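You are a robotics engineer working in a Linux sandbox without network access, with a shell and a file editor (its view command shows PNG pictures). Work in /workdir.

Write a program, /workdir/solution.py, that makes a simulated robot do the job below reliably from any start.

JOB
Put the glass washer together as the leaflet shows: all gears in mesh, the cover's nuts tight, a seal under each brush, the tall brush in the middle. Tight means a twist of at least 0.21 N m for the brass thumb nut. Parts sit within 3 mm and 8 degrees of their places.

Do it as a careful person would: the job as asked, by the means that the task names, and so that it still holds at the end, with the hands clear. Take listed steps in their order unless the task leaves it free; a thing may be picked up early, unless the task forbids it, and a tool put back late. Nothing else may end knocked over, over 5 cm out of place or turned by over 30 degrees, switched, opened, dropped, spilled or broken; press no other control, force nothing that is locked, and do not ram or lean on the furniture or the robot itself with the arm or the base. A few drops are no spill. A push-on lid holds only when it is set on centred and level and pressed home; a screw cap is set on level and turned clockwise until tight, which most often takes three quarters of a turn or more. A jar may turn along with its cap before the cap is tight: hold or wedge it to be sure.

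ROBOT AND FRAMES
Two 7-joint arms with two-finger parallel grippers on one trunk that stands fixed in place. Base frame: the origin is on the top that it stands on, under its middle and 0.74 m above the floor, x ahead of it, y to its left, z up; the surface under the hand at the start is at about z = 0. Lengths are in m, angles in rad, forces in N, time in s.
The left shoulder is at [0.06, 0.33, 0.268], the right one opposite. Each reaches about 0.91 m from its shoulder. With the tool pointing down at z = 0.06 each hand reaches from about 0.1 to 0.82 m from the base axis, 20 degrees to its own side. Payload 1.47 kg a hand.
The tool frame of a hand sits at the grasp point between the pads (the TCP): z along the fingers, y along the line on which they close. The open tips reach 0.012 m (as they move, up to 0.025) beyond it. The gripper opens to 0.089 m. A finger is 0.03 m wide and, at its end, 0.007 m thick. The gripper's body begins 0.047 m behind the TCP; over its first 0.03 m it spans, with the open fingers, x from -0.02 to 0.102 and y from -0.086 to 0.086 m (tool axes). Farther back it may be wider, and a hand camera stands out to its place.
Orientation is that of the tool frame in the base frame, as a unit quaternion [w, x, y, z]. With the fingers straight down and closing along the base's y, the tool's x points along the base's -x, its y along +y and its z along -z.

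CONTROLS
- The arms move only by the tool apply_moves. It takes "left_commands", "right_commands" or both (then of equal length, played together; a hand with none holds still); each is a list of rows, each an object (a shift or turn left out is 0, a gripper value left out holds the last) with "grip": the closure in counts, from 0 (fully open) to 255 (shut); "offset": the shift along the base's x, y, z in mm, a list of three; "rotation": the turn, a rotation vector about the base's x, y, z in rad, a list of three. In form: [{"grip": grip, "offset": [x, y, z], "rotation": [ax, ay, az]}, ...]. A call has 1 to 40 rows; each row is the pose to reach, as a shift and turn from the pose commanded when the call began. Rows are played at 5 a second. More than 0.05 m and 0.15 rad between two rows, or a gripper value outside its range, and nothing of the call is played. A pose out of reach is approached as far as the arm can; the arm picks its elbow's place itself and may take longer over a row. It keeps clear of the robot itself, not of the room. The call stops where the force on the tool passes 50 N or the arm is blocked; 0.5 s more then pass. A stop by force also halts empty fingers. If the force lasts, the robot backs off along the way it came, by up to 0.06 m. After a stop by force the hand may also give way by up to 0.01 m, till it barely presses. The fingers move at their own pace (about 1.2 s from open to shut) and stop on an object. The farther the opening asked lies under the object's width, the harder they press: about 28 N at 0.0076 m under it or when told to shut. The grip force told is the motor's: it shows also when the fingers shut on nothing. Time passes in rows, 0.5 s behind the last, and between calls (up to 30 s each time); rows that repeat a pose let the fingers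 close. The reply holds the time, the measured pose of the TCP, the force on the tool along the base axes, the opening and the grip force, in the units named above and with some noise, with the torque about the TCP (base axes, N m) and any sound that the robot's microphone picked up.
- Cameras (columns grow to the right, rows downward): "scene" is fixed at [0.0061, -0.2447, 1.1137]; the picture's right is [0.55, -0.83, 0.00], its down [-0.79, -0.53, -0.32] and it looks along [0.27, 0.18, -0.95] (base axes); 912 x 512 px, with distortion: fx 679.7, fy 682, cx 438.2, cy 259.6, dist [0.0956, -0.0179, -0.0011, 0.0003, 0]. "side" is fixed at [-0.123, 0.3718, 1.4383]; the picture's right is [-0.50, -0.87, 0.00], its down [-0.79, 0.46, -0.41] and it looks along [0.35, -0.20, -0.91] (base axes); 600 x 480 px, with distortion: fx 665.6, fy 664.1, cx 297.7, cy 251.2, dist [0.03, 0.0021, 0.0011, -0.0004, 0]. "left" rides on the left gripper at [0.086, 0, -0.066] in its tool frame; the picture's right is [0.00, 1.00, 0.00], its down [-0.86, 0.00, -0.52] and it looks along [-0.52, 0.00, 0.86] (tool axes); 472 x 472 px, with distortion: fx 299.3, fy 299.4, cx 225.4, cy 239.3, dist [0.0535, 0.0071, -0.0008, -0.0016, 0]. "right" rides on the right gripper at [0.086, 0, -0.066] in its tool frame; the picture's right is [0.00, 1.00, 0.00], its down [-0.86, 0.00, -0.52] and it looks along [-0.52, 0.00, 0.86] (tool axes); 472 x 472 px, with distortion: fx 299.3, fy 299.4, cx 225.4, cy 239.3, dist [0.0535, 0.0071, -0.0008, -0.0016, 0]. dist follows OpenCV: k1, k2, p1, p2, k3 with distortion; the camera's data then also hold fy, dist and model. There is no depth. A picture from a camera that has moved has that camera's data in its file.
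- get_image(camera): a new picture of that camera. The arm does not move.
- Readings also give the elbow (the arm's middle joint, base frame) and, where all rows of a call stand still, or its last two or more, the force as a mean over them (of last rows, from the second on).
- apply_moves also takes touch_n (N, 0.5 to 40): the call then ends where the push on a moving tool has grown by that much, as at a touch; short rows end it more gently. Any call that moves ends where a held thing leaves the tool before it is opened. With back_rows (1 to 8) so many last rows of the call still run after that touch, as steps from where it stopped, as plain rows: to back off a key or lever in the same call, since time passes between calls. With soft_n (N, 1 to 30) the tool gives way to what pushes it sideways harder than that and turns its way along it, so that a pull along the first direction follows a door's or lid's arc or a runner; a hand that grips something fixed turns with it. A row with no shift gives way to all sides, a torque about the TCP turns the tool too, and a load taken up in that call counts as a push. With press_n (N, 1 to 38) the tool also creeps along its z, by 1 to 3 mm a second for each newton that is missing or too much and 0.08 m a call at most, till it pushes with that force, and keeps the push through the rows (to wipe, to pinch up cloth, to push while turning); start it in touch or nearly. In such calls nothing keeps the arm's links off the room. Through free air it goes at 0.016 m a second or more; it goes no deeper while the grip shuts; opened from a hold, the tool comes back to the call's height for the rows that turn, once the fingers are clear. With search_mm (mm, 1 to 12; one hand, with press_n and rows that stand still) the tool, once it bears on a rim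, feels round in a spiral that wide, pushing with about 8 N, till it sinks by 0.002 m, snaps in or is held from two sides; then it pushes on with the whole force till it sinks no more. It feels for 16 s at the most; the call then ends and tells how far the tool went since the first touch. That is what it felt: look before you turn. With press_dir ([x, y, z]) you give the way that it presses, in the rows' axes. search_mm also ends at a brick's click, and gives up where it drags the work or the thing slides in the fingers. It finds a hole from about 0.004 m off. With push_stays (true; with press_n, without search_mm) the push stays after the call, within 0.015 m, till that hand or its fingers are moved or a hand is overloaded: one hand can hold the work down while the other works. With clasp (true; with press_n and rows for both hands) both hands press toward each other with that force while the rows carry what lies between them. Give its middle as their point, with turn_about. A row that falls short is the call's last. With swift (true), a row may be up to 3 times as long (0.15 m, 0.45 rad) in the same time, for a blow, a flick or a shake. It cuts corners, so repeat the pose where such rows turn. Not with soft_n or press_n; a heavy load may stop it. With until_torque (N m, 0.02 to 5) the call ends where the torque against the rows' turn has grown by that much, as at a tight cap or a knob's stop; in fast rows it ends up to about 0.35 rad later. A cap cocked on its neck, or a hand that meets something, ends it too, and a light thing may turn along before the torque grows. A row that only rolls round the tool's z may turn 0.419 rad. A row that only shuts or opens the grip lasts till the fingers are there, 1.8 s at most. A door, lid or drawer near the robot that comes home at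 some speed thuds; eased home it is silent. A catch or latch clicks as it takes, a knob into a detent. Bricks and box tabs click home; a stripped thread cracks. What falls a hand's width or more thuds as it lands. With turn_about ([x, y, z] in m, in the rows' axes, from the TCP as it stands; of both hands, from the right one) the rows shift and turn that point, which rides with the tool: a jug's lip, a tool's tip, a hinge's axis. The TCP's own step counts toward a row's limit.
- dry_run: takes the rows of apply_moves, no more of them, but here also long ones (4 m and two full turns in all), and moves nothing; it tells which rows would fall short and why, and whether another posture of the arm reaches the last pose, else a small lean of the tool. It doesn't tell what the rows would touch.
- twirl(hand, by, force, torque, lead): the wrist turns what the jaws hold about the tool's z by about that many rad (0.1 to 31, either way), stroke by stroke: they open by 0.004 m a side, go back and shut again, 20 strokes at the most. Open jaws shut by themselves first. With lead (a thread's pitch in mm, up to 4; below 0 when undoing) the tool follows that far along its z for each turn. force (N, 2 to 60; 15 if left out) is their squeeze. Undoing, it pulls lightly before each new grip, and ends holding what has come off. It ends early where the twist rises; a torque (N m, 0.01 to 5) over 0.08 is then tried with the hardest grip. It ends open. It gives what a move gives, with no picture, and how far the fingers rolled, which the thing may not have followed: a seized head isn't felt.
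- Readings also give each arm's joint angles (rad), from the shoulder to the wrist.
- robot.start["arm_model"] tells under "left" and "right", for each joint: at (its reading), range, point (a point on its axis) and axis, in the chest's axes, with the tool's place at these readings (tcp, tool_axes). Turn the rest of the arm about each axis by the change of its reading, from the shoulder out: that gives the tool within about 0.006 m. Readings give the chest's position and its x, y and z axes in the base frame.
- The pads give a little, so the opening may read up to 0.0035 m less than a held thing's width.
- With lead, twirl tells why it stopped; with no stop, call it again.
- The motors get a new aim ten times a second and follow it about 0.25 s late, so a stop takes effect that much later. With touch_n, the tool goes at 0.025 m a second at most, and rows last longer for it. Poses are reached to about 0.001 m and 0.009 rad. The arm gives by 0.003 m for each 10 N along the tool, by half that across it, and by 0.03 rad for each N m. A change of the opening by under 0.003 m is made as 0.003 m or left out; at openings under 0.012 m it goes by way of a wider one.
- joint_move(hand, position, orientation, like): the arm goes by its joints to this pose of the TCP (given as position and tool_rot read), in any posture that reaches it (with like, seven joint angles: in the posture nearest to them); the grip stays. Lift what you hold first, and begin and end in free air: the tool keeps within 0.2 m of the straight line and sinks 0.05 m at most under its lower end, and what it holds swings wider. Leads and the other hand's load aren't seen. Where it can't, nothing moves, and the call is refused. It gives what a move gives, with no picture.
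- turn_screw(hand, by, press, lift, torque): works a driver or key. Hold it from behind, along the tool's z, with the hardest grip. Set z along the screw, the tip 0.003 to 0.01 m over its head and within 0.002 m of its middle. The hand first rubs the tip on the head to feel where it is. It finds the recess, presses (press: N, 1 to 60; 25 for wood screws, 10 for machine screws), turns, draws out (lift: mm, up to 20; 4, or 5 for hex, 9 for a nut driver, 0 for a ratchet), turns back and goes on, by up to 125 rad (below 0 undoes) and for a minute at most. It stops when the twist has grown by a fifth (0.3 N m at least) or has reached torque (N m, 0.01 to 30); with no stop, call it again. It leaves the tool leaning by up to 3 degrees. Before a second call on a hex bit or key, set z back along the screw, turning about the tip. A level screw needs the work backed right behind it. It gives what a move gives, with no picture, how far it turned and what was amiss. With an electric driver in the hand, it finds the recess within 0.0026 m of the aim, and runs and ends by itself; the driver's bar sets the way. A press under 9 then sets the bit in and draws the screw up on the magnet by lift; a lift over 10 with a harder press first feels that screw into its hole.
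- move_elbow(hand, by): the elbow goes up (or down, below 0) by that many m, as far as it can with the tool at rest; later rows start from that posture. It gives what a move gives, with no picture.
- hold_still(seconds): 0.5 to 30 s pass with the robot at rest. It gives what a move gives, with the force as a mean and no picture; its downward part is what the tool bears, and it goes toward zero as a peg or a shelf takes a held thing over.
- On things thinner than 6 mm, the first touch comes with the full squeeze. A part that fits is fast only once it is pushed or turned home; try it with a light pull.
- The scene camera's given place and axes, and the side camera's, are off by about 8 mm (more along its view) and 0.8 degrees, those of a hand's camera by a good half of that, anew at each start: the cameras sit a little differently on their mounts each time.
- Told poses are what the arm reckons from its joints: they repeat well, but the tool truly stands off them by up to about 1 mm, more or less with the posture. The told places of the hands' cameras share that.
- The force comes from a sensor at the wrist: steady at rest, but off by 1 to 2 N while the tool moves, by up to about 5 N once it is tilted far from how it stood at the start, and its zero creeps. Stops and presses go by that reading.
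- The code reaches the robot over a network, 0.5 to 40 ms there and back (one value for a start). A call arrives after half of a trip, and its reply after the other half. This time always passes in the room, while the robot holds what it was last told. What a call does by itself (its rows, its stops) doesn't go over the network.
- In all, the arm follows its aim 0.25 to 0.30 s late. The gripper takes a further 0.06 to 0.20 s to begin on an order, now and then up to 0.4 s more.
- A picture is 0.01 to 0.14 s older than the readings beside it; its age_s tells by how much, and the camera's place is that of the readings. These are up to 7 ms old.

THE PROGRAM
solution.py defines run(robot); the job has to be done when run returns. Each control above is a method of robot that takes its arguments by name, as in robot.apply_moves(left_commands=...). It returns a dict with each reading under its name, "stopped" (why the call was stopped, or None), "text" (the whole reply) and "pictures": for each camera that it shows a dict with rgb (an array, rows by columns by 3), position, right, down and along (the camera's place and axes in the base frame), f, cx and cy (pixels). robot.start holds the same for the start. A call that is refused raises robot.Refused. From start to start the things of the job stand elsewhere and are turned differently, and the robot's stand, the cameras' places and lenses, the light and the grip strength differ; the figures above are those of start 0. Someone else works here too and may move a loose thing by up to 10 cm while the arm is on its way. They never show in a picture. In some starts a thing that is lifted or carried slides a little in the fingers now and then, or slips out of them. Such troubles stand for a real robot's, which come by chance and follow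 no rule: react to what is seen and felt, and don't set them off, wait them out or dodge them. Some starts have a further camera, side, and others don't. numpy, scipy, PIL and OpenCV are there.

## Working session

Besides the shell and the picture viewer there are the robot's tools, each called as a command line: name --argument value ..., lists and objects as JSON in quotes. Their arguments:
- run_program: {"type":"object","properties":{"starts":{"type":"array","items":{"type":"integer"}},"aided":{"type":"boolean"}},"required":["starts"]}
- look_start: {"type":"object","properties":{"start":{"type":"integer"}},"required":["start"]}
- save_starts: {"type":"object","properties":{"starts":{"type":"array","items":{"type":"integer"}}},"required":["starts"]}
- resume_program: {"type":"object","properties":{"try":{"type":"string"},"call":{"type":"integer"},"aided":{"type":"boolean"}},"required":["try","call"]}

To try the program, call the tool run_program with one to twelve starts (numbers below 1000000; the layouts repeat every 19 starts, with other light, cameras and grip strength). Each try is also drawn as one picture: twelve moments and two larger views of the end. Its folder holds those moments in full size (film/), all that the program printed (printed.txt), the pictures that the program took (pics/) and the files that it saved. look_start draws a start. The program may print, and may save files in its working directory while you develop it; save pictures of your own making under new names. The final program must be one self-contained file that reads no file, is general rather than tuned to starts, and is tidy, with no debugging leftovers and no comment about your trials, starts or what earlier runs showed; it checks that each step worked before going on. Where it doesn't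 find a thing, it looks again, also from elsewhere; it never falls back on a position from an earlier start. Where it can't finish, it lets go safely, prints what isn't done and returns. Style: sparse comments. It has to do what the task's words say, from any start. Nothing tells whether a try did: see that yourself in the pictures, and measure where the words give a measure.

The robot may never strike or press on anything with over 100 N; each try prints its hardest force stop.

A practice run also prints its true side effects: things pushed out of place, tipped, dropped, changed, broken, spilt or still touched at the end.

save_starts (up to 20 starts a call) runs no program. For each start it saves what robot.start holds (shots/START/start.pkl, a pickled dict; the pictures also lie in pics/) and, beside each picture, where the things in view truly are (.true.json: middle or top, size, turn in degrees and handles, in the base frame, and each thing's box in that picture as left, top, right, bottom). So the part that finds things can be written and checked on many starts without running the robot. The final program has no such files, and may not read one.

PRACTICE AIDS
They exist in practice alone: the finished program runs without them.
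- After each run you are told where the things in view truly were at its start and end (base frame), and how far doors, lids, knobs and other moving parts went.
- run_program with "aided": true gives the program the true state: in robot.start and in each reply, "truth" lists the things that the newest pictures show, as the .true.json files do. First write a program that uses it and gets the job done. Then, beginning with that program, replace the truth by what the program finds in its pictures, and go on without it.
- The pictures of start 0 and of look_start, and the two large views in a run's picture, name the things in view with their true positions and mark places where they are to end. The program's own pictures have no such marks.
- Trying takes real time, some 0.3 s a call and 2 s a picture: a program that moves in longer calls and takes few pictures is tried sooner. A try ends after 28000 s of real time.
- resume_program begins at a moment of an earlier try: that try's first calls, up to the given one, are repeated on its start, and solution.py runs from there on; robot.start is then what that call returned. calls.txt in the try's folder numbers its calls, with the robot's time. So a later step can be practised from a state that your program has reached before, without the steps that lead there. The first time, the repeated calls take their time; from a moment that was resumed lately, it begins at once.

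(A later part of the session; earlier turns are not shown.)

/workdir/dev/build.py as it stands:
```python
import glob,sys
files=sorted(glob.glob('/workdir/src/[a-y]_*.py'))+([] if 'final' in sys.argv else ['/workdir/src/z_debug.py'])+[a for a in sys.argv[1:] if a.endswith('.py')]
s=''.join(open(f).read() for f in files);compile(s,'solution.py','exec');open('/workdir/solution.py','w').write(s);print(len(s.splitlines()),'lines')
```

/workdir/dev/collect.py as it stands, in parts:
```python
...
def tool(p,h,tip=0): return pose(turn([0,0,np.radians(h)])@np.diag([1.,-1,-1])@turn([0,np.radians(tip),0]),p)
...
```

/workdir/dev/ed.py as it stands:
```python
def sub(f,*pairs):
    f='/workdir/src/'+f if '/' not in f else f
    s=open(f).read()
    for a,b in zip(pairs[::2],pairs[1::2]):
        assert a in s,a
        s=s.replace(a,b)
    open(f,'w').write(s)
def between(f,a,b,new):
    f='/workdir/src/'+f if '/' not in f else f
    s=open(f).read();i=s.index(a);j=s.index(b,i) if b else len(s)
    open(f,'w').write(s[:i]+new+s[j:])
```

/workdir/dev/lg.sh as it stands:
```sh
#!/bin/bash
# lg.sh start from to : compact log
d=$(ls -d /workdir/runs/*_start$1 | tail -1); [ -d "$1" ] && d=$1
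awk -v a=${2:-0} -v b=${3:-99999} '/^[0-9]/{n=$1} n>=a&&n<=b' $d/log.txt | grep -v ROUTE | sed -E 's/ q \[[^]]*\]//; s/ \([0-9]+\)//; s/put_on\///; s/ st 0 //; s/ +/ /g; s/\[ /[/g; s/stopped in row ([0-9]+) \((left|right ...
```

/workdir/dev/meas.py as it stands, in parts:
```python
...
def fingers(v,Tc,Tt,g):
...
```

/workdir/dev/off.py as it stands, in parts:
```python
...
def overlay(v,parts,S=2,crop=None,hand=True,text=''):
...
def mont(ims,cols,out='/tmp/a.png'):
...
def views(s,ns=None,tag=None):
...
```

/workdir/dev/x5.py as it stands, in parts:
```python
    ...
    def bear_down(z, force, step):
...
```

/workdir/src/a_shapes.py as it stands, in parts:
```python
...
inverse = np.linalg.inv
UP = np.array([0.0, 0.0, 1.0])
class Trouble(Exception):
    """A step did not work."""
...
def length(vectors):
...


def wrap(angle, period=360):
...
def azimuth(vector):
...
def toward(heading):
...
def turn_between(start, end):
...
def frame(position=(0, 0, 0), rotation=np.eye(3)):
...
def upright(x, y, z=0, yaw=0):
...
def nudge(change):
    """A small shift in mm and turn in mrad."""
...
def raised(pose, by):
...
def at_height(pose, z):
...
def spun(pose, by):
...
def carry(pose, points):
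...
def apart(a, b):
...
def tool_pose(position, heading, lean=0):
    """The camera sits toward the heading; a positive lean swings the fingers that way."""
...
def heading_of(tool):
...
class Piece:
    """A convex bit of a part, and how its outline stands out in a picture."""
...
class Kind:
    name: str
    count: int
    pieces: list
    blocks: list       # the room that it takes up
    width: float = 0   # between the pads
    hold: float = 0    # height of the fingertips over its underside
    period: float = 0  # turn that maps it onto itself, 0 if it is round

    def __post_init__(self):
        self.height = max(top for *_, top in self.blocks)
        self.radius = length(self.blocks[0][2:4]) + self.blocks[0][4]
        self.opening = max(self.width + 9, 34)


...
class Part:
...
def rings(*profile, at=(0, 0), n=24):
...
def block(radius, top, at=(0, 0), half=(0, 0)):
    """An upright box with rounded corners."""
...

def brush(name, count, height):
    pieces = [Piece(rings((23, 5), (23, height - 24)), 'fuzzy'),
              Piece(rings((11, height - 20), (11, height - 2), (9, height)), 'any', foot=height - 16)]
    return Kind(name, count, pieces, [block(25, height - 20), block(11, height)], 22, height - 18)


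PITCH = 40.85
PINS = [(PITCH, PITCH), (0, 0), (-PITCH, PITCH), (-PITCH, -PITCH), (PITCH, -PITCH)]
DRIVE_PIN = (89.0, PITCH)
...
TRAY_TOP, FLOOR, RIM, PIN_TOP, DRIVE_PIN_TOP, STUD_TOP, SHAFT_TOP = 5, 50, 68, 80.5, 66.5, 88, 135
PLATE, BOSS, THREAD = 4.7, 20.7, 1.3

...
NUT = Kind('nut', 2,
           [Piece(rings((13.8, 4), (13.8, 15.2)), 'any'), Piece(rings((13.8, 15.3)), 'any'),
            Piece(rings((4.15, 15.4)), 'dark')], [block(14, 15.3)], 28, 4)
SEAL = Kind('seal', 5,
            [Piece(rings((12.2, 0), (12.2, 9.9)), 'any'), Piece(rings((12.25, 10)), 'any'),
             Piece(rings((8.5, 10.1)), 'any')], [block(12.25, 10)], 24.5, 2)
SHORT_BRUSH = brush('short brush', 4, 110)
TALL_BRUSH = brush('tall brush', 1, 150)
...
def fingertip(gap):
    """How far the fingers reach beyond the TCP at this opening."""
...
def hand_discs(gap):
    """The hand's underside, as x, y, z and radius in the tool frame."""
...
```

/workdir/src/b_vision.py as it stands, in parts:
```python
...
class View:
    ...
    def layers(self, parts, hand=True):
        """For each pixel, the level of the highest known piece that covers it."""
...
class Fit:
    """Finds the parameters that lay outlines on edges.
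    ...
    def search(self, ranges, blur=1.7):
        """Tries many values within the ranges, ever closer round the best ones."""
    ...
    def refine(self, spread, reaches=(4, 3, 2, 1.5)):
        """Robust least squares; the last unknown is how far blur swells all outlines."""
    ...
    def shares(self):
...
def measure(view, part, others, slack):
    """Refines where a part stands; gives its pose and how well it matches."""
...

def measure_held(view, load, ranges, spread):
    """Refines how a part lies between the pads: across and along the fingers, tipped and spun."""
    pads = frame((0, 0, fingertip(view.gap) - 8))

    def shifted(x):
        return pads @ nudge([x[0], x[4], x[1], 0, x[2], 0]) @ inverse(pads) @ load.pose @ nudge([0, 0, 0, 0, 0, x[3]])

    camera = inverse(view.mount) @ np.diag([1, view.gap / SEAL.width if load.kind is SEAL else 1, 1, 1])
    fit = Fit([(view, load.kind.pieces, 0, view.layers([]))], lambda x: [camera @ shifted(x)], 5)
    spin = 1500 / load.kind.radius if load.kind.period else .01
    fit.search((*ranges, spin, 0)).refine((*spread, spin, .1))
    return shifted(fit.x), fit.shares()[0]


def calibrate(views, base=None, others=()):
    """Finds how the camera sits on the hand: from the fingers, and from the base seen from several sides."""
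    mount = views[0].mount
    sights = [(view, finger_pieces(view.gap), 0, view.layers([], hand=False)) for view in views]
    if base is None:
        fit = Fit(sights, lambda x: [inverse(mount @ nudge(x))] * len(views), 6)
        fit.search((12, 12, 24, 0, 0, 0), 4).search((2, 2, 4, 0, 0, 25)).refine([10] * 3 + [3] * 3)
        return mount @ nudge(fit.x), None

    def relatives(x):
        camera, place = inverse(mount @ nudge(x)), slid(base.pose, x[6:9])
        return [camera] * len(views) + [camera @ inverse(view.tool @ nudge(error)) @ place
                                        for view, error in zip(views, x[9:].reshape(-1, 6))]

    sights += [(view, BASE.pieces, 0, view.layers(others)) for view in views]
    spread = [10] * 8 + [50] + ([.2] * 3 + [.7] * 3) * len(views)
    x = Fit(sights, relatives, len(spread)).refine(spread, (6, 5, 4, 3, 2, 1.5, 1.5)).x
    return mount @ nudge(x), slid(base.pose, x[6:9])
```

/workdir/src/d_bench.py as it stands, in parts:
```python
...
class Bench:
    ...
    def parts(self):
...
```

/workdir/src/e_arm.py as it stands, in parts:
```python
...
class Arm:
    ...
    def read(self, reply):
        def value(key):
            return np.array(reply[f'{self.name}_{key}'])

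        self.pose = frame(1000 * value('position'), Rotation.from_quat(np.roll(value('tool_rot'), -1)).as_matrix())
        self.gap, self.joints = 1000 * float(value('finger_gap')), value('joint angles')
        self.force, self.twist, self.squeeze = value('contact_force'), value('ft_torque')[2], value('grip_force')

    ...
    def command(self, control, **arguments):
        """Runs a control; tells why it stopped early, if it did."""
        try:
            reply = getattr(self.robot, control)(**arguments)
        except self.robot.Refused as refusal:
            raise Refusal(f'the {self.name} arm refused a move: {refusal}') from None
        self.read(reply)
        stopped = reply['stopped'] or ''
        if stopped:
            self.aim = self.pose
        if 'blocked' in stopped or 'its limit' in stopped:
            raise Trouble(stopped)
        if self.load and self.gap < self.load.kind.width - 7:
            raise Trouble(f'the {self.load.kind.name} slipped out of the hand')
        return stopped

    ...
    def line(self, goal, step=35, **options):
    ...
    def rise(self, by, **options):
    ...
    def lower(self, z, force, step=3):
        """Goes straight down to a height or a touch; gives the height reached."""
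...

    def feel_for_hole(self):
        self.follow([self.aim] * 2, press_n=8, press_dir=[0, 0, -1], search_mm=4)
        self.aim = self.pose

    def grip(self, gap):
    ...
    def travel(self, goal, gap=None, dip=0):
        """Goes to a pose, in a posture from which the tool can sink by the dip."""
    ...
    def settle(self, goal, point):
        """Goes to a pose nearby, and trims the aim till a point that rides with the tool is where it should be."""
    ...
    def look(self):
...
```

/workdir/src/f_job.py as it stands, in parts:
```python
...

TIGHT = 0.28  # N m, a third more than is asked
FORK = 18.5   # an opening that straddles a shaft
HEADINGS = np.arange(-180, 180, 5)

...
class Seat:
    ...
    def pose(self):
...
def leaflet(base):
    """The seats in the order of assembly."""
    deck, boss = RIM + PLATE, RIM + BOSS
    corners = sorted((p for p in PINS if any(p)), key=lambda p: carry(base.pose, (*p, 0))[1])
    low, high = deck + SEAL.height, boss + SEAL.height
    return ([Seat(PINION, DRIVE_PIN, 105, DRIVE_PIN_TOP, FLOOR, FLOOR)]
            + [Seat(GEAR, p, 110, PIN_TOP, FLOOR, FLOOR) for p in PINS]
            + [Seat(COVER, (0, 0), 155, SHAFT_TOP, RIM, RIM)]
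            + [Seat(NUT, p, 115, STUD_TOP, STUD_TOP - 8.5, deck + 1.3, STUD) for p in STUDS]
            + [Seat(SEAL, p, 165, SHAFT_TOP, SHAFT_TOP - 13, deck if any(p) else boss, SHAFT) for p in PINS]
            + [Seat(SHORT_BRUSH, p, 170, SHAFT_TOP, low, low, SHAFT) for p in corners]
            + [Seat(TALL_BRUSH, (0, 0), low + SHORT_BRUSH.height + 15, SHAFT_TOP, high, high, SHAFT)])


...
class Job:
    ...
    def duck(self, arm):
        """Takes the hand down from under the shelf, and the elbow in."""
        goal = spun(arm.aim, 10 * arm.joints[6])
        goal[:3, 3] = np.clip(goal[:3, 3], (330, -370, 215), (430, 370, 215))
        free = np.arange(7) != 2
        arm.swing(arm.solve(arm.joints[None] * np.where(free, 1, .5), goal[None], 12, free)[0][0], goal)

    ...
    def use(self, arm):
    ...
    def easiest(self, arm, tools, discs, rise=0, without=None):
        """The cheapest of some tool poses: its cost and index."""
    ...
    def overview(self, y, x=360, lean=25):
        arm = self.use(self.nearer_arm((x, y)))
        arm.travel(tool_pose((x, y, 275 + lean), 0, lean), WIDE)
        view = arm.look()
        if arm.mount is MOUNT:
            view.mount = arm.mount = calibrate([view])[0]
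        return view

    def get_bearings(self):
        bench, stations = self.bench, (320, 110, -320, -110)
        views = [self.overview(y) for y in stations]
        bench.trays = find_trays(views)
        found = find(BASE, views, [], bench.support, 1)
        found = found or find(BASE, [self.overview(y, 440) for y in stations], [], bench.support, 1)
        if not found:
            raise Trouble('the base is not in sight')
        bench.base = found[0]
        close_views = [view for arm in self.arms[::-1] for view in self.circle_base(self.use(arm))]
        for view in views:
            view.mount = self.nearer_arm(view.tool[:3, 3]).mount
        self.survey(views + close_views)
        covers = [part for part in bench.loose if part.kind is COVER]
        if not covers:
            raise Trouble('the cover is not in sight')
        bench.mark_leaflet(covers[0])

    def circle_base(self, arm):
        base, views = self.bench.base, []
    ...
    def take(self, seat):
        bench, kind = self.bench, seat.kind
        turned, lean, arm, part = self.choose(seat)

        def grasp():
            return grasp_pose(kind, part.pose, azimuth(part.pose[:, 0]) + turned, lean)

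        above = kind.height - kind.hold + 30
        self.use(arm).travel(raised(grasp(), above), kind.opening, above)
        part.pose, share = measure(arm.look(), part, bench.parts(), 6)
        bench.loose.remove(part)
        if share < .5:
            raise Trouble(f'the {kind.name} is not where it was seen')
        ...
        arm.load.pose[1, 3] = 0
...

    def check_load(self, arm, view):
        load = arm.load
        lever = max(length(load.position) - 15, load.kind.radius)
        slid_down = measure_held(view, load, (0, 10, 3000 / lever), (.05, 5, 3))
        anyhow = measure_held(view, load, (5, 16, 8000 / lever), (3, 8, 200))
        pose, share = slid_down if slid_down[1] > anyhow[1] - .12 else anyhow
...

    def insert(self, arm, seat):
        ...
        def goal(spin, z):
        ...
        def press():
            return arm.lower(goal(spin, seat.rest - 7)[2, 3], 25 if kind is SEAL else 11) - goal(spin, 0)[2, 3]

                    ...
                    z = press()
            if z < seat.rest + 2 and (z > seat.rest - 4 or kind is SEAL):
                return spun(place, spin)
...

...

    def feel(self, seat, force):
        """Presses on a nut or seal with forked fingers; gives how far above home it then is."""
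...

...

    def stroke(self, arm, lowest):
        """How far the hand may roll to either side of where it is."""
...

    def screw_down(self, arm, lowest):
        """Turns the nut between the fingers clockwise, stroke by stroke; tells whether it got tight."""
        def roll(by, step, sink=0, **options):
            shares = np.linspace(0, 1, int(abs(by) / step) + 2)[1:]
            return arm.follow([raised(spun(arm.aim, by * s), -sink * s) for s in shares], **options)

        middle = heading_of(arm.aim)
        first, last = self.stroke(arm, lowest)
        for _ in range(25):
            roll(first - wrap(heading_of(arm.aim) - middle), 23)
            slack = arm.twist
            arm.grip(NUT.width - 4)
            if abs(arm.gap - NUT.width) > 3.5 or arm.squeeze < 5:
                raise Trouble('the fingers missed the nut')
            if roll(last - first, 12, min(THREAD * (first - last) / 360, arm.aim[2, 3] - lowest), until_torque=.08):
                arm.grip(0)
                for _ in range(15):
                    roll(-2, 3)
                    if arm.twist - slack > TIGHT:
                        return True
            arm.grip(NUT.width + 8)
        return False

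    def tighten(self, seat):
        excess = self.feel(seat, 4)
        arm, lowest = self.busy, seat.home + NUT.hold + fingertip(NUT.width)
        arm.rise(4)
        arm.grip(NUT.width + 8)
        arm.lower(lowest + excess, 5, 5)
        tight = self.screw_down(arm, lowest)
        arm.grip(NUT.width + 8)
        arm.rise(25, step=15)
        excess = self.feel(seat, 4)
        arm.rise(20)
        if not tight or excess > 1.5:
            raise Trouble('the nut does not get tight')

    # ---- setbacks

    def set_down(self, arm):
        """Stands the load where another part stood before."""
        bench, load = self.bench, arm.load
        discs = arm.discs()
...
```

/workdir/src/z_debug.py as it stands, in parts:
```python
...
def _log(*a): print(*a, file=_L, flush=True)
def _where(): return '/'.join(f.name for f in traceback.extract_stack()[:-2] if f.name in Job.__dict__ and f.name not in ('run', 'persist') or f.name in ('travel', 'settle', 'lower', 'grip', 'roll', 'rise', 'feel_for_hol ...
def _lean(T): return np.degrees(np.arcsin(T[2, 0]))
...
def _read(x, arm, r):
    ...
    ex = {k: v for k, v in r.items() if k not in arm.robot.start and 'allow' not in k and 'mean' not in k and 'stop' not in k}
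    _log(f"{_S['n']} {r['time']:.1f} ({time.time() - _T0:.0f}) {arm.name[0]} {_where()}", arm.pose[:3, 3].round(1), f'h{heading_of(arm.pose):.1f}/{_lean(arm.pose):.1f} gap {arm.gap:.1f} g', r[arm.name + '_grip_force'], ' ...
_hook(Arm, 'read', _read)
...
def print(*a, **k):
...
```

```bash
cd /workdir && export OMP_NUM_THREADS=1 OPENBLAS_NUM_THREADS=1; cp -r src src_v2; cat > /tmp/e.py <<'EOF'
exec(open('/workdir/dev/ed.py').read())
between('a_shapes.py','def brush(','PITCH =','''def brush(name, count, height):
    pieces = [Piece(rings((23, 5), (23, height - 25)), 'fuzzy'),
              Piece(rings((11, height - 22.4), (11, height - 3), (8, height)), 'any'),
              Piece(rings((8, height)), 'any', height + .1)]
    return Kind(name, count, pieces, [block(25, height - 21), block(11, height)], 22, height - 19, play=9)


''')
sub('a_shapes.py',"4, 110)","4, 110.7)","1, 150)","1, 150.7)","20.7, 1.3","20.7, 1",
"0 if it is round\n","0 if it is round\n    play: float = 2    # how far over its seat it may seem to stop\n")
between('b_vision.py','def measure_held','def calibrate','''def measure_held(view, load, ranges, spread):
    """Refines how a part lies between the pads: shifted across, slid down, tipped and spun."""
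    pads, down = frame((0, 0, fingertip(view.gap) - 8)), -load.pose[:3, 2]

    def shifted(x):
        shift = x[0] * np.cross((0, 1, 0), down) + (x[1] + ranges[1] - 2) * down + (0, x[4], 0)
        return pads @ nudge([*shift, 0, x[2], 0]) @ inverse(pads) @ load.pose @ nudge([0, 0, 0, 0, 0, x[3]])

    camera = inverse(view.mount) @ np.diag([1, view.gap / SEAL.width if load.kind is SEAL else 1, 1, 1])
    fit = Fit([(view, load.kind.pieces, 0, view.layers([]))], lambda x: [camera @ shifted(x)], 5)
    spin = 1500 / load.kind.radius if load.kind.period else .01
    fit.search((*ranges, spin, 0)).refine((*spread, spin, .1))
    return shifted(fit.x), fit.shares()[0]


''')
sub('e_arm.py',"self.force, self.twist, self.squeeze = value('contact_force'), value('ft_torque')[2], value('grip_force')",
"self.wrench, self.squeeze = np.r_[value('contact_force'), value('ft_torque')], value('grip_force')",
"kind.width - 7:","kind.width - 9:",
"    def feel_for_hole(",'''    def bear_down(self, z, force, step, at_rest):
        """Pushes down step by step to a height or a force, giving way sideways."""
        for _ in range(30):
            push = (self.wrench - at_rest)[:3]
            if self.pose[2, 3] < z or push[2] > force:
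                return
            self.line(frame(push * (.25, .25, 0) - min(.3 * (force + 6 - push[2]), step) * UP) @ self.aim, 3)

    def feel_for_hole(''')
sub('f_job.py',"TIGHT = 0.28  # N m, a third more than is asked\nFORK = 18.5   # an opening that straddles a shaft\n",
"TIGHT = 0.25          # N m, a fifth more than is asked\nFLAT, FORK = 8, 16.5  # openings that cover a shaft's tip, and that straddle it\n",
"SHAFT_TOP - 13,","SHAFT_TOP - 1.5,",
"10 * arm.joints[6]","-10 * arm.side * arm.joints[6]",
"(0, 10, 3000 / lever), (.05, 5, 3)","(0, 6, 3000 / lever), (.05, 9, 3)","(5, 16, 8000 / lever), (3, 8, 200)","(5, 9, 8000 / lever), (3, 15, 200)",
"            return arm.lower(goal(spin, seat.rest - 7)[2, 3], 25 if kind is SEAL else 11) - goal(spin, 0)[2, 3]",
"            beyond = 0 if kind is SEAL else 7  # a seal would tip between the pads\n            return arm.lower(goal(spin, seat.rest - beyond)[2, 3], 11) - goal(spin, 0)[2, 3]",
"if z < seat.rest + 2 and (z > seat.rest - 4 or kind is SEAL):","if seat.rest - 4 < z < seat.rest + kind.play:")
between('f_job.py',"        part.pose, share = measure(arm.look(), part, bench.parts(), 6)","    def check_load",'''        view = arm.look()
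        part.pose, share = max((measure(view, part, bench.parts(), slack) for slack in (6, 18)), key=lambda m: m[1])
        bench.loose.remove(part)
        if share < .5:
            raise Trouble(f'the {kind.name} is not where it was seen')
        arm.settle(raised(grasp(), above - 5), (0, 0, 20))
        if arm.lower(grasp()[2, 3], 5, 5) > grasp()[2, 3] + 2.5:
            raise Trouble(f'the fingers met something at the {kind.name}')
        if kind not in (SHORT_BRUSH, TALL_BRUSH):
            bench.vacated.append(part.pose)
        self.lift(arm, part)
        return arm

    def lift(self, arm, part):
        for gap in (20, 17) if part.kind is SEAL else (0,):
            if arm.squeeze < 1.2:
                arm.grip(gap)
        if abs(arm.gap - part.kind.width) > 7.5 or arm.squeeze < 1.2:
            raise Trouble(f'the fingers missed the {part.kind.name}')
        arm.load = Part(part.kind, inverse(arm.pose) @ part.pose)
        arm.load.pose[1, 3] = 0
        arm.rise(45, step=10)

''')
between('f_job.py',"    def feel(self","    def stroke",'''    def reach_over(self, seat, gap):
        """Brings a hand over a nut or seal; gives the height at which its fingertips would have that home."""
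        arm, top = self.busy, seat.kind.height + fingertip(gap)
        over = at_height(self.bench.base.pose @ seat.part.pose, seat.entry + top + 3)
        if apart(arm.aim, over) < 4 and arm.aim[2, 2] < -.997 and arm.aim[2, 3] > seat.rest + top:
            arm.settle(tool_pose(over[:3, 3], heading_of(arm.aim)), (0, 0, 20))
        else:
            tools = [tool_pose(over[:3, 3], heading) for heading in HEADINGS]
            lows = [at_height(tool, seat.home + top) for tool in tools]
            _, best, arm = min(((*self.easiest(one, lows, hand_discs(36), 60), one) for one in self.arms),
                               key=lambda option: option[0] - 3 * (option[2] is self.busy))
            self.use(arm).travel(tools[best], dip=seat.entry - seat.home)
        arm.grip(gap)
        return arm, seat.home + top

    def strike_off(self, seat):
        self.bench.fitted.remove(seat.part)
        seat.part = None

    def check_height(self, seat, excess):
        if excess < -3:
            self.strike_off(seat)
            raise Trouble(f'the {seat.kind.name} is not on its seat')
        return excess

    def push_home(self, seat):
        """Presses a seal level and flush with the shaft's tip, then slides it down with forked fingers."""
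        arm, home = self.reach_over(seat, FLAT)
        over, at_rest, flush = arm.aim, arm.wrench, seat.entry + fingertip(FLAT)
        for force in range(14, 39, 6):
            arm.bear_down(flush + 1, force, 3, at_rest)
            if arm.pose[2, 3] > flush + 5:  # a cocked seal comes level when its top is drawn toward the high side
                arm.line(frame(2 * toward(azimuth((arm.wrench - at_rest)[3:]) + 90)) @ arm.aim)
        stuck = arm.pose[2, 3] > flush + 5
        arm.line(over, 10)
        if stuck:
            self.strike_off(seat)
            arm.grip(SEAL.opening)
            arm.lower(flush - 3, 5)
            self.lift(arm, Part(SEAL, upright(*over[:2, 3], seat.entry - 5)))
            raise Trouble('the seal is cocked')
        arm.grip(FORK)
        arm.bear_down(home - 4, 36, 10, at_rest)
        excess = arm.pose[2, 3] - home
        arm.line(over, 15)
        if self.check_height(seat, excess) > 1.5:
            raise Trouble('the seal does not go home')

''')
between('f_job.py',"        middle = heading_of(arm.aim)\n        first","    # ---- setbacks",'''        middle = heading_of(arm.aim)
        first, last = self.stroke(arm, lowest)
        for _ in range(25):
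            roll(first - wrap(heading_of(arm.aim) - middle))
            at_rest = arm.wrench[5]
            arm.grip(0)
            if abs(arm.gap - NUT.width) > 3.5:
                raise Trouble('the fingers missed the nut')
            if roll(last - first, min(THREAD * (first - last) / 360, arm.aim[2, 3] - lowest), until_torque=.15):
                for _ in range(15):
                    stopped = roll(-3, until_torque=max(TIGHT + .05 + at_rest - arm.wrench[5], .08))
                    if stopped or arm.wrench[5] - at_rest > TIGHT:
                        return True
            arm.grip(NUT.width + 8)
        return False

    def feel_nut(self, seat):
        """How far above home a nut is."""
        arm, home = self.reach_over(seat, FORK)
        excess = arm.lower(home - 5, 4, 5) - home
        arm.rise(4)
        return self.check_height(seat, excess)

    def tighten(self, seat):
        excess = self.feel_nut(seat)
        arm, lowest = self.busy, seat.home + NUT.hold + fingertip(NUT.width)
        arm.grip(NUT.width + 8)
        arm.lower(lowest + excess, 5, 5)
        tight = self.screw_down(arm, lowest)
        arm.grip(NUT.width + 8)
        arm.rise(25, step=15)
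        if self.feel_nut(seat) > 1.5 or not tight:
            raise Trouble('the nut does not get tight')
        arm.rise(16)

''')
sub('f_job.py',"def roll(by, step, sink=0, **options):","def roll(by, sink=0, **options):","int(abs(by) / step) + 2","int(abs(by) / 22) + 2")
sub('z_debug.py',"arm.force, f'M {arm.twist:.3f}'","arm.wrench[:3], f'M {arm.wrench[5]:.2f}'","'feel_for_hole'))","'feel_for_hole', 'bear_down'))")
EOF
python /tmp/e.py; cat > /tmp/v.py <<'EOF'
exec(open('/workdir/dev/off.py').read())
for s in (42,43,44,52):
    for n,v in views(f'/workdir/runs/013_start{s}',tag='insert').items():
        load=v.load;lever = max(length(load.position) - 15, load.kind.radius)
        R=[measure_held(v, load, (0, 6, 3000 / lever), (.05, 9, 3)),measure_held(v, load, (5, 9, 8000 / lever), (3, 15, 200))]
        k=int(R[0][1]<=R[1][1]-.12);d=(R[k][0]-load.pose)[:3,3]
        if load.kind.height>100 or k or length(d)>1: print(s,n,load.kind.name,k,d,round(1000*turn_between(load.pose,R[k][0])[1]),'%.2f %.2f'%(R[0][1],R[1][1]))
EOF
python /tmp/v.py; cat dev/mock.py
```

```text
42 511 short brush 0 [ 0.04  0.07 -0.48] 0 0.80 0.82
42 530 short brush 0 [-0.13 -0.11 -0.15] -1 0.67 0.67
42 545 short brush 0 [-0.06  0.11 -0.29] 0 0.88 0.88
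42 560 short brush 0 [-0.17 -0.04 -0.28] -1 0.70 0.72
42 580 tall brush 0 [ 1.02 -0.05 -0.93] 1 0.83 0.83
43 280 seal 1 [-0.59  0.03 -2.93] -241 0.50 0.69
43 287 seal 0 [ 0.72  0.02 -2.95] 0 0.67 0.66
43 499 seal 0 [-0.01 -0.   -3.21] 0 0.37 0.35
43 612 short brush 0 [0.19 0.02 0.34] 3 0.82 0.83
43 631 short brush 0 [-0.    0.2  -0.58] 0 0.79 0.81
43 646 short brush 0 [-0.07 -0.1   0.18] -1 0.77 0.80
43 663 short brush 0 [0.03 0.03 0.11] 0 0.92 0.91
43 679 tall brush 0 [-0.08 -0.3   0.41] 1 0.74 0.74
44 112 gear 0 [ 0.18  0.01 11.86] 3 0.38 0.40
44 124 gear 1 [-6.7  -0.08  5.38] -5 0.31 0.85
44 465 seal 1 [-0.15 -0.03 -3.41] -102 0.57 0.82
44 509 seal 1 [-0.83 -0.05 -5.29] -275 0.45 0.75
44 590 short brush 0 [-0.03 -0.02  0.1 ] 0 0.83 0.82
44 607 short brush 0 [0.05 0.01 0.05] 0 0.94 0.94
44 612 short brush 1 [ 2.96 -0.04  8.66] 31 0.64 0.93
44 636 short brush 0 [1.   0.12 3.79] 0 0.83 0.86
44 658 short brush 0 [-0.    0.04  0.1 ] 0 0.84 0.85
44 677 short brush 0 [-0.02 -0.22 -0.13] 0 0.90 0.90
44 692 short brush 0 [-0.03 -0.13  0.04] 0 0.88 0.87
44 710 tall brush 0 [-1.47  0.14  1.8 ] 0 0.86 0.83
44 717 tall brush 0 [-0.43  0.14  0.15] -1 0.86 0.86
44 722 tall brush 0 [-0.47  0.14  0.12] -2 0.87 0.84
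44 750 tall brush 0 [ 0.4   0.   -0.35] 0 0.81 0.81
52 574 short brush 0 [-0.   -0.02  0.3 ] -1 0.89 0.86
52 594 short brush 0 [ 0.06 -0.02  0.22] 0 0.86 0.85
52 630 short brush 0 [0.14 0.04 0.31] 1 0.87 0.87
52 646 short brush 0 [-0.04  0.1   0.03] 0 0.86 0.87
52 665 tall brush 0 [ 0.55 -0.04 -0.36] 1 0.90 0.91
# kinematic dry test of the planner on all layouts, with perfect perception
from off import *
import off
WALL={6:-505,14:-510,3:-560,9:-560,7:-650}
class Robot:
    class Refused(Exception):pass
    def __init__(s,n):
        s.start=pickle.load(open(f'/workdir/shots/{n}/start.pkl','rb'));s.r=dict(s.start);s.n=0;s.ext=np.zeros(3);s.worst=(0,'')
    def bind(s,job): s.job=job;s.A={a.name:a for a in job.arms};s.cmd={a.name:a.chain(a.joints[None])[0][0] for a in job.arms}
    def visit(s,h,Q):
        a=s.A[h];T,ax,pv=a.chain(Q);e=np.vstack([pv[:,3]-55*ax[:,3],pv[:,3]+15*ax[:,3]]);s.n+=1
        if s.n>2 and len(Q)>1:
            st=a.strain(Q).max()
            if st>s.worst[0]: s.worst=(round(st),h[0],s.job.to_do[0].kind.name if s.job.to_do else '-',T[a.strain(Q).argmax(),:3,3].round(),Q[a.strain(Q).argmax()].round(1))
            s.ext=np.maximum(s.ext,[e[:,1].max()+58,58-e[:,1].min(),0])
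        s.r[h+'_position']=T[-1,:3,3]/1000;s.r[h+'_tool_rot']=np.roll(Rotation.from_matrix(T[-1,:3,:3]).as_quat(),1);s.r[h+'_joint angles']=Q[-1];s.r['stopped']=None
    def joint_move(s,hand,position,orientation,like):
        a=s.A[hand];G=frame(1000*np.array(position),Rotation.from_quat(np.roll(orientation,-1)).as_matrix());q,m,_=a.solve(np.array([like]),G[None],4)
        if m[0]>2: print('  unreachable',G[:3,3],m)
        s.visit(hand,np.linspace(a.joints,q[0],20));s.cmd[hand]=G;return s.r
    def apply_moves(s,**kw):
        h='left' if 'left_commands' in kw else 'right';a=s.A[h];q=a.joints[None];Q=[];assert len(kw[h+'_commands'])<=40
        for row in kw[h+'_commands']:
            G=nudged(s.cmd[h],np.r_[row['offset'],1000*np.array(row['rotation'])]);q=a.solve(q,G[None],3)[0];Q.append(q[0])
            if 'grip' in row:
                g=WIDE*(1-row['grip']/255);w=s.job.to_do[0].kind.width if s.job.to_do else 0;w=w*(abs(g-18.5)>.01);s.r[h+'_finger_gap']=max(g,w)/1000;s.r[h+'_grip_force']=20*(g<w)
        short={11:7,25:7,36:14.8,4:5.2}.get(kw.get('touch_n'),0)
        if short: G=raised(G,short);Q.append(a.solve(q,G[None],3)[0][0])
        s.cmd[h]=G;s.visit(h,np.array(Q));s.r['stopped']='touch' if short else None;s.r[h+'_ft_torque']=[0,0,.3*(0<length(row['rotation'])<.06)]
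        if 'until_torque' in kw: s.r['stopped']='torque'
        return s.r
    def hold_still(s,seconds): return s.r
def layout(n):
    T=fulltruth(n);P=[p for p in T if p.kind is PINION][0];b=[p for p in T if p.kind is SHORT_BRUSH and p.position[0]>380][0];C=[p for p in T if p.kind is COVER][0]
    R=upright(*P.position[:2],0,azimuth(b.position-P.position)-azimuth([140,194.5]));L=spun(at_height(C.pose,0),90)
    T=[p for p in T if p.kind is not SEAL]+[Part(SEAL,R@upright(70,-17+55*k,5)) for k in range(5)]
    if n==4:T.append(Part(GEAR,upright(168,-445,5)))
    if n==14:T.append(Part(SHORT_BRUSH,upright(180,590,5)))
    return T,[(R@upright(15,93),np.array([165,145])),(L@upright(-40,0),np.array([165,145]))]
for n in (map(int,sys.argv[1:]) if len(sys.argv)>1 else range(19)):
    T,trays=layout(n);r=Robot(n);job=Job(r);r.bind(job);log=[];t=time.time()
    class V: pass
    def look(a): v=V();v.tool=a.pose;v.mount=MOUNT.copy();v.channels={'glint':np.zeros((30,30),np.float32)};v.project=lambda X:X[:,:2];return v
    Arm.look=look;off.calibrate=lambda v,b=None:(MOUNT.copy(),b and b.pose);off.find_trays=lambda v:trays
    off.find=lambda k,v,o,s,c:[p for p in T if p.kind is k];off.measure=lambda v,p,*a:(p.pose,1);off.measure_held=lambda v,l,*g:(l.pose,1)
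    def wrapm(o,name,f):
        g=getattr(o,name)
        def w(*a):
            x=g(*a);m=f(x,*a)
            if m:log.append(m)
            return x
        setattr(o,name,w)
    pg={}
    wrapm(job,'plan_grasp',lambda x,a,p,s:pg.update({(a,p):x[0]}))
    wrapm(job,'choose',lambda x,s:('%s%s(%d,%d)h%d/%d:%.0f'%(x[2].name[0],s.kind.name[:2].upper(),*x[3].position[:2],wrap(x[0]+azimuth(x[3].pose[:,0])),x[1],pg[x[2],x[3]])) if (x[1] and s.kind.height<50) or pg[x[2],x[3]]>9+6*(s.kind is PINION) else '')
    wrapm(job,'stroke',lambda x,*a:'st%d..%d'%tuple(x))
    for a in job.arms: wrapm(a,'route',lambda x,*g:'!%.0f%s'%(x[1],'v'*(len(x[0])>2)) if x[1]>14 else '')
    try: job.run();job.stand_clear()
    except Trouble as e: log.append('FAIL '+str(e))
    print(n,'%.0fs'%(time.time()-t),r.ext[:2].round(),int(job.bench.extent(1)),int(job.bench.extent(-1)),r.worst,' '.join(log),flush=True)
```

```bash
cd /workdir && export OMP_NUM_THREADS=1 OPENBLAS_NUM_THREADS=1; cat > dev/l.sh <<'EOF'
#!/bin/bash
/workdir/dev/lg.sh "$@" 2>/dev/null | sed -E 's/ M [-0-9.]+//; s/fit\///; s/ \{.stops.*//; s/: the (force on the tool changed|torque).*//'
EOF
chmod +x dev/l.sh; (dev/l.sh 44 107 115; dev/l.sh 44 119 127;  dev/l.sh 44 460 465; dev/l.sh 44 504 509) | grep -v "MEAS\|settle"; cat > /tmp/v.py <<'EOF'
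exec(open('/workdir/dev/off.py').read())
ims=[]
for n,v in views('/workdir/runs/013_start44',(112,124,465,509)).items():
    ims.append(overlay(v,[Part(v.load.kind,v.tool@v.load.pose)],2,crop=(carry(v.tool,(0,0,40)),380),text=f'{n}'))
mont(ims,4)
EOF
python /tmp/v.py
```

```text
107 164.4 r take/rise [326.8 -142.4 125.1] h30.0/0.1 gap 13.7 g 23.3 F [-0.3 -0.3 -0.5] 
108 165.8 r insert/travel [326.1 -142.8 229.5] h30.0/-0.0 gap 13.7 g 23.0 F [-0.7 -0.6 -0.6] 
109 168.4 r insert/travel [331.8 191.3 229.6] h62.5/0.1 gap 13.7 g 22.9 F [0. -0.4 -0.5] 
110 170.1 r insert/travel [331. 191.8 184.7] h62.5/0.1 gap 13.7 g 22.2 F [-0.4 -0.8 -0.2] 
111 171.1 r insert [331.1 191.8 184.8] h62.5/0.1 gap 13.7 g 22.5 F [-0.6 -0.8 0.1] 
 HELD 112 gear [0.17 0.01 11. ] [0. 3. -13.] share 0.35
 HELD 112 gear [-3.26 -0.05 20.29] [-2. -100. 32.] share 0.51
115 174.3 r insert/lower [328.8 187.4 181.4] h64.2/6.4 gap 13.7 g 23.2 F [-0.2 -0.3 -0.2]STOP5
119 185.4 r insert/lower [330.7 192.2 151.1] h71.4/6.1 gap 13.7 g 23.0 F [-0.5 -1. 0.4]STOP5
120 186.4 r insert [330.7 191.9 153. ] h57.3/6.1 gap 13.7 g 22.9 F [-0.4 0.1 -0.4] 
121 187.9 r insert/lower [330.5 192.1 151. ] h57.4/6.0 gap 13.7 g 23.3 F [-0.9 -0.4 0.1]STOP5
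122 189.6 r insert/rise [330.3 192. 205.1] h57.4/6.2 gap 13.7 g 22.6 F [-0.7 0.1 -0.2] 
123 190.6 r insert [330.4 192.1 205. ] h57.4/6.0 gap 13.7 g 23.5 F [-0.6 0. -0.6] 
 HELD 124 gear [-0.27 0.02 -4.7 ] [-3. -3. 28.] share 0.32
 HELD 124 gear [-6.67 -0.08 5.3 ] [-3. -5. 33.] share 0.85
126 195.5 r insert/lower [331.1 192.4 151.4] h65.9/5.9 gap 13.7 g 23.2 F [-0.1 -0.8 0.4]STOP15
127 196.4 r grip [331.1 192.4 151.3] h65.9/5.9 gap 22.1 g 0.0 F [0.1 0. -0.1] 
462 714.5 r insert/lower [332.1 194.7 152. ] h72.2/0.5 gap 23.1 g 12.1 F [-2.8 -3.8 12.5]
463 716.0 r insert/rise [331.3 193. 182.7] h72.2/0.1 gap 23.1 g 10.9 F [0. 0.1 -0.2]
464 717.0 r insert [331.4 193. 182.2] h72.2/0.1 gap 23.1 g 11.5 F [-0.1 0.2 -0.1]
 HELD 465 seal [0. 0. -3.36] [-0. -1. 0.] share 0.57
 HELD 465 seal [-0.22 -0.03 -3.35] [0. -103. -0.] share 0.82
506 781.6 r insert/lower [249.7 191.1 152.6] h77.3/0.3 gap 23.1 g 11.8 F [-2.2 -2.9 14. ]
507 783.2 r insert/rise [249.6 189. 183.2] h77.3/-0.3 gap 23.1 g 11.0 F [-0.4 -0.4 -0.3]
508 784.2 r insert [249.6 189. 183.2] h77.3/-0.2 gap 23.1 g 11.6 F [-0.4 -0.3 0.1]
 HELD 509 seal [0. -0.01 -5.22] [0. 0. 0.] share 0.45
 HELD 509 seal [-0.79 -0.04 -5.32] [-0. -273. 0.] share 0.74
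```

View /tmp/a.png

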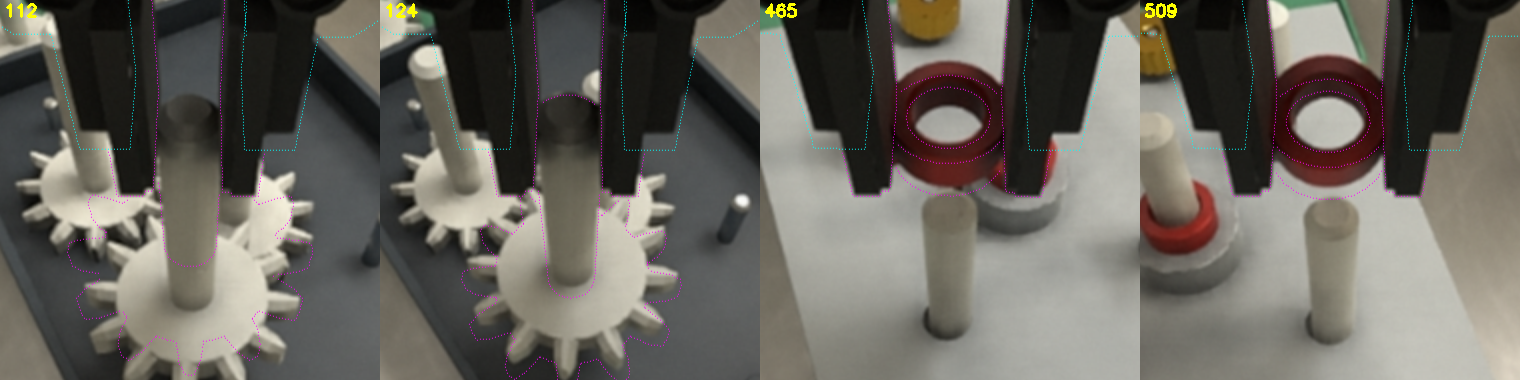

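```bash
cd /workdir && export OMP_NUM_THREADS=1 OPENBLAS_NUM_THREADS=1; cat > /tmp/e.py <<'EOF'
exec(open('/workdir/dev/ed.py').read())
sub('b_vision.py',"def measure_held(view, load, ranges, spread)","def measure_held(view, load, slide, ranges, spread)","(x[1] + ranges[1] - 2)","(slide + x[1])")
between('f_job.py',"        slid_down = measure_held","        if share < .5:\n            raise Trouble(f'the {load",'''        pose, share = measure_held(view, load, 3, (0, 6, 3000 / lever), (.05, 9, 3))
        for slide in np.arange(3, load.kind.height - load.kind.hold, 7):
            if share < .8:
                other = measure_held(view, load, slide, (5, 6, 8000 / lever), (3, 15, 200))
                pose, share = other if other[1] > share + .12 else (pose, share)
''')
sub('/workdir/dev/mock.py',"(abs(g-18.5)>.01)","(abs(g-FORK)>.01)*(abs(g-FLAT)>.01)","4:5.2}","4:5}","if short: G=","if short and not (short==7 and s.job.to_do[0].kind is SEAL): G=",
"    Arm.look=look;","    Arm.bear_down=lambda a,z,f,s,r:a.line(at_height(a.aim,z+4 if s==10 else z-1));Arm.look=look;")
EOF
python /tmp/e.py; cat > /tmp/v.py <<'EOF'
exec(open('/workdir/dev/off.py').read())
for n,v in views(f'/workdir/runs/013_start44',(112,124,612)).items():
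    p=v.load.pose;Job.check_load(None,v,v);print(n,(v.load.pose-p)[:3,3],1000*turn_between(p,v.load.pose))
EOF
python /tmp/v.py; cd dev; python mock.py 6 11 & python mock.py 0 4; wait; cd ..; python dev/build.py
```

```text
112 [ 0.08 -0.14 26.61] [ 0.75 25.49 69.19]
124 [-6.73 -0.08  5.41] [-3.49 -4.37 33.39]
612 [ 2.9  -0.04  8.68] [-0.  30.3 -0. ]
6 17s [545. 490.] 783 490 (11, 'l', '-', array([330., 245., 215.]), array([ 0.6, -0.7, -0.3,  2.6, -0.2,  1.2, -2.3])) st130..-130 rNU(466,-169)h-55/0:13 st130..-130 rSE(397,-252)h60/15:21
0 17s [501. 537.] 663 610 (8, 'r', '-', array([ 430., -305.,  215.]), array([ 0.6, -0.4, -0.5,  2.4, -0.2,  1.1, -2.4])) st130..-130 rNU(460,-321)h-125/0:12 st130..-130 rSE(388,-402)h53/15:18
4 18s [490. 542.] 593 663 (0, 'r', 'cover', array([ 379., -108.,  212.]), array([ 0.6, -0. , -0. ,  2.1, -0. ,  1.4, -0. ])) st130..-130 rNU(407,-374)h-125/0:13 st130..-130 rSE(336,-456)h59/15:19
11 19s [490. 556.] 690 599 (8, 'r', '-', array([ 430., -365.,  215.]), array([ 0.5, -0.4, -0.5,  2.4, -0.2,  1.1, -2.6])) st130..-130 rNU(464,-305)h-55/0:11 st130..-130 rSE(392,-169)h-48/0:10 rSE(397,-389)h56/15:18
1425 lines
```

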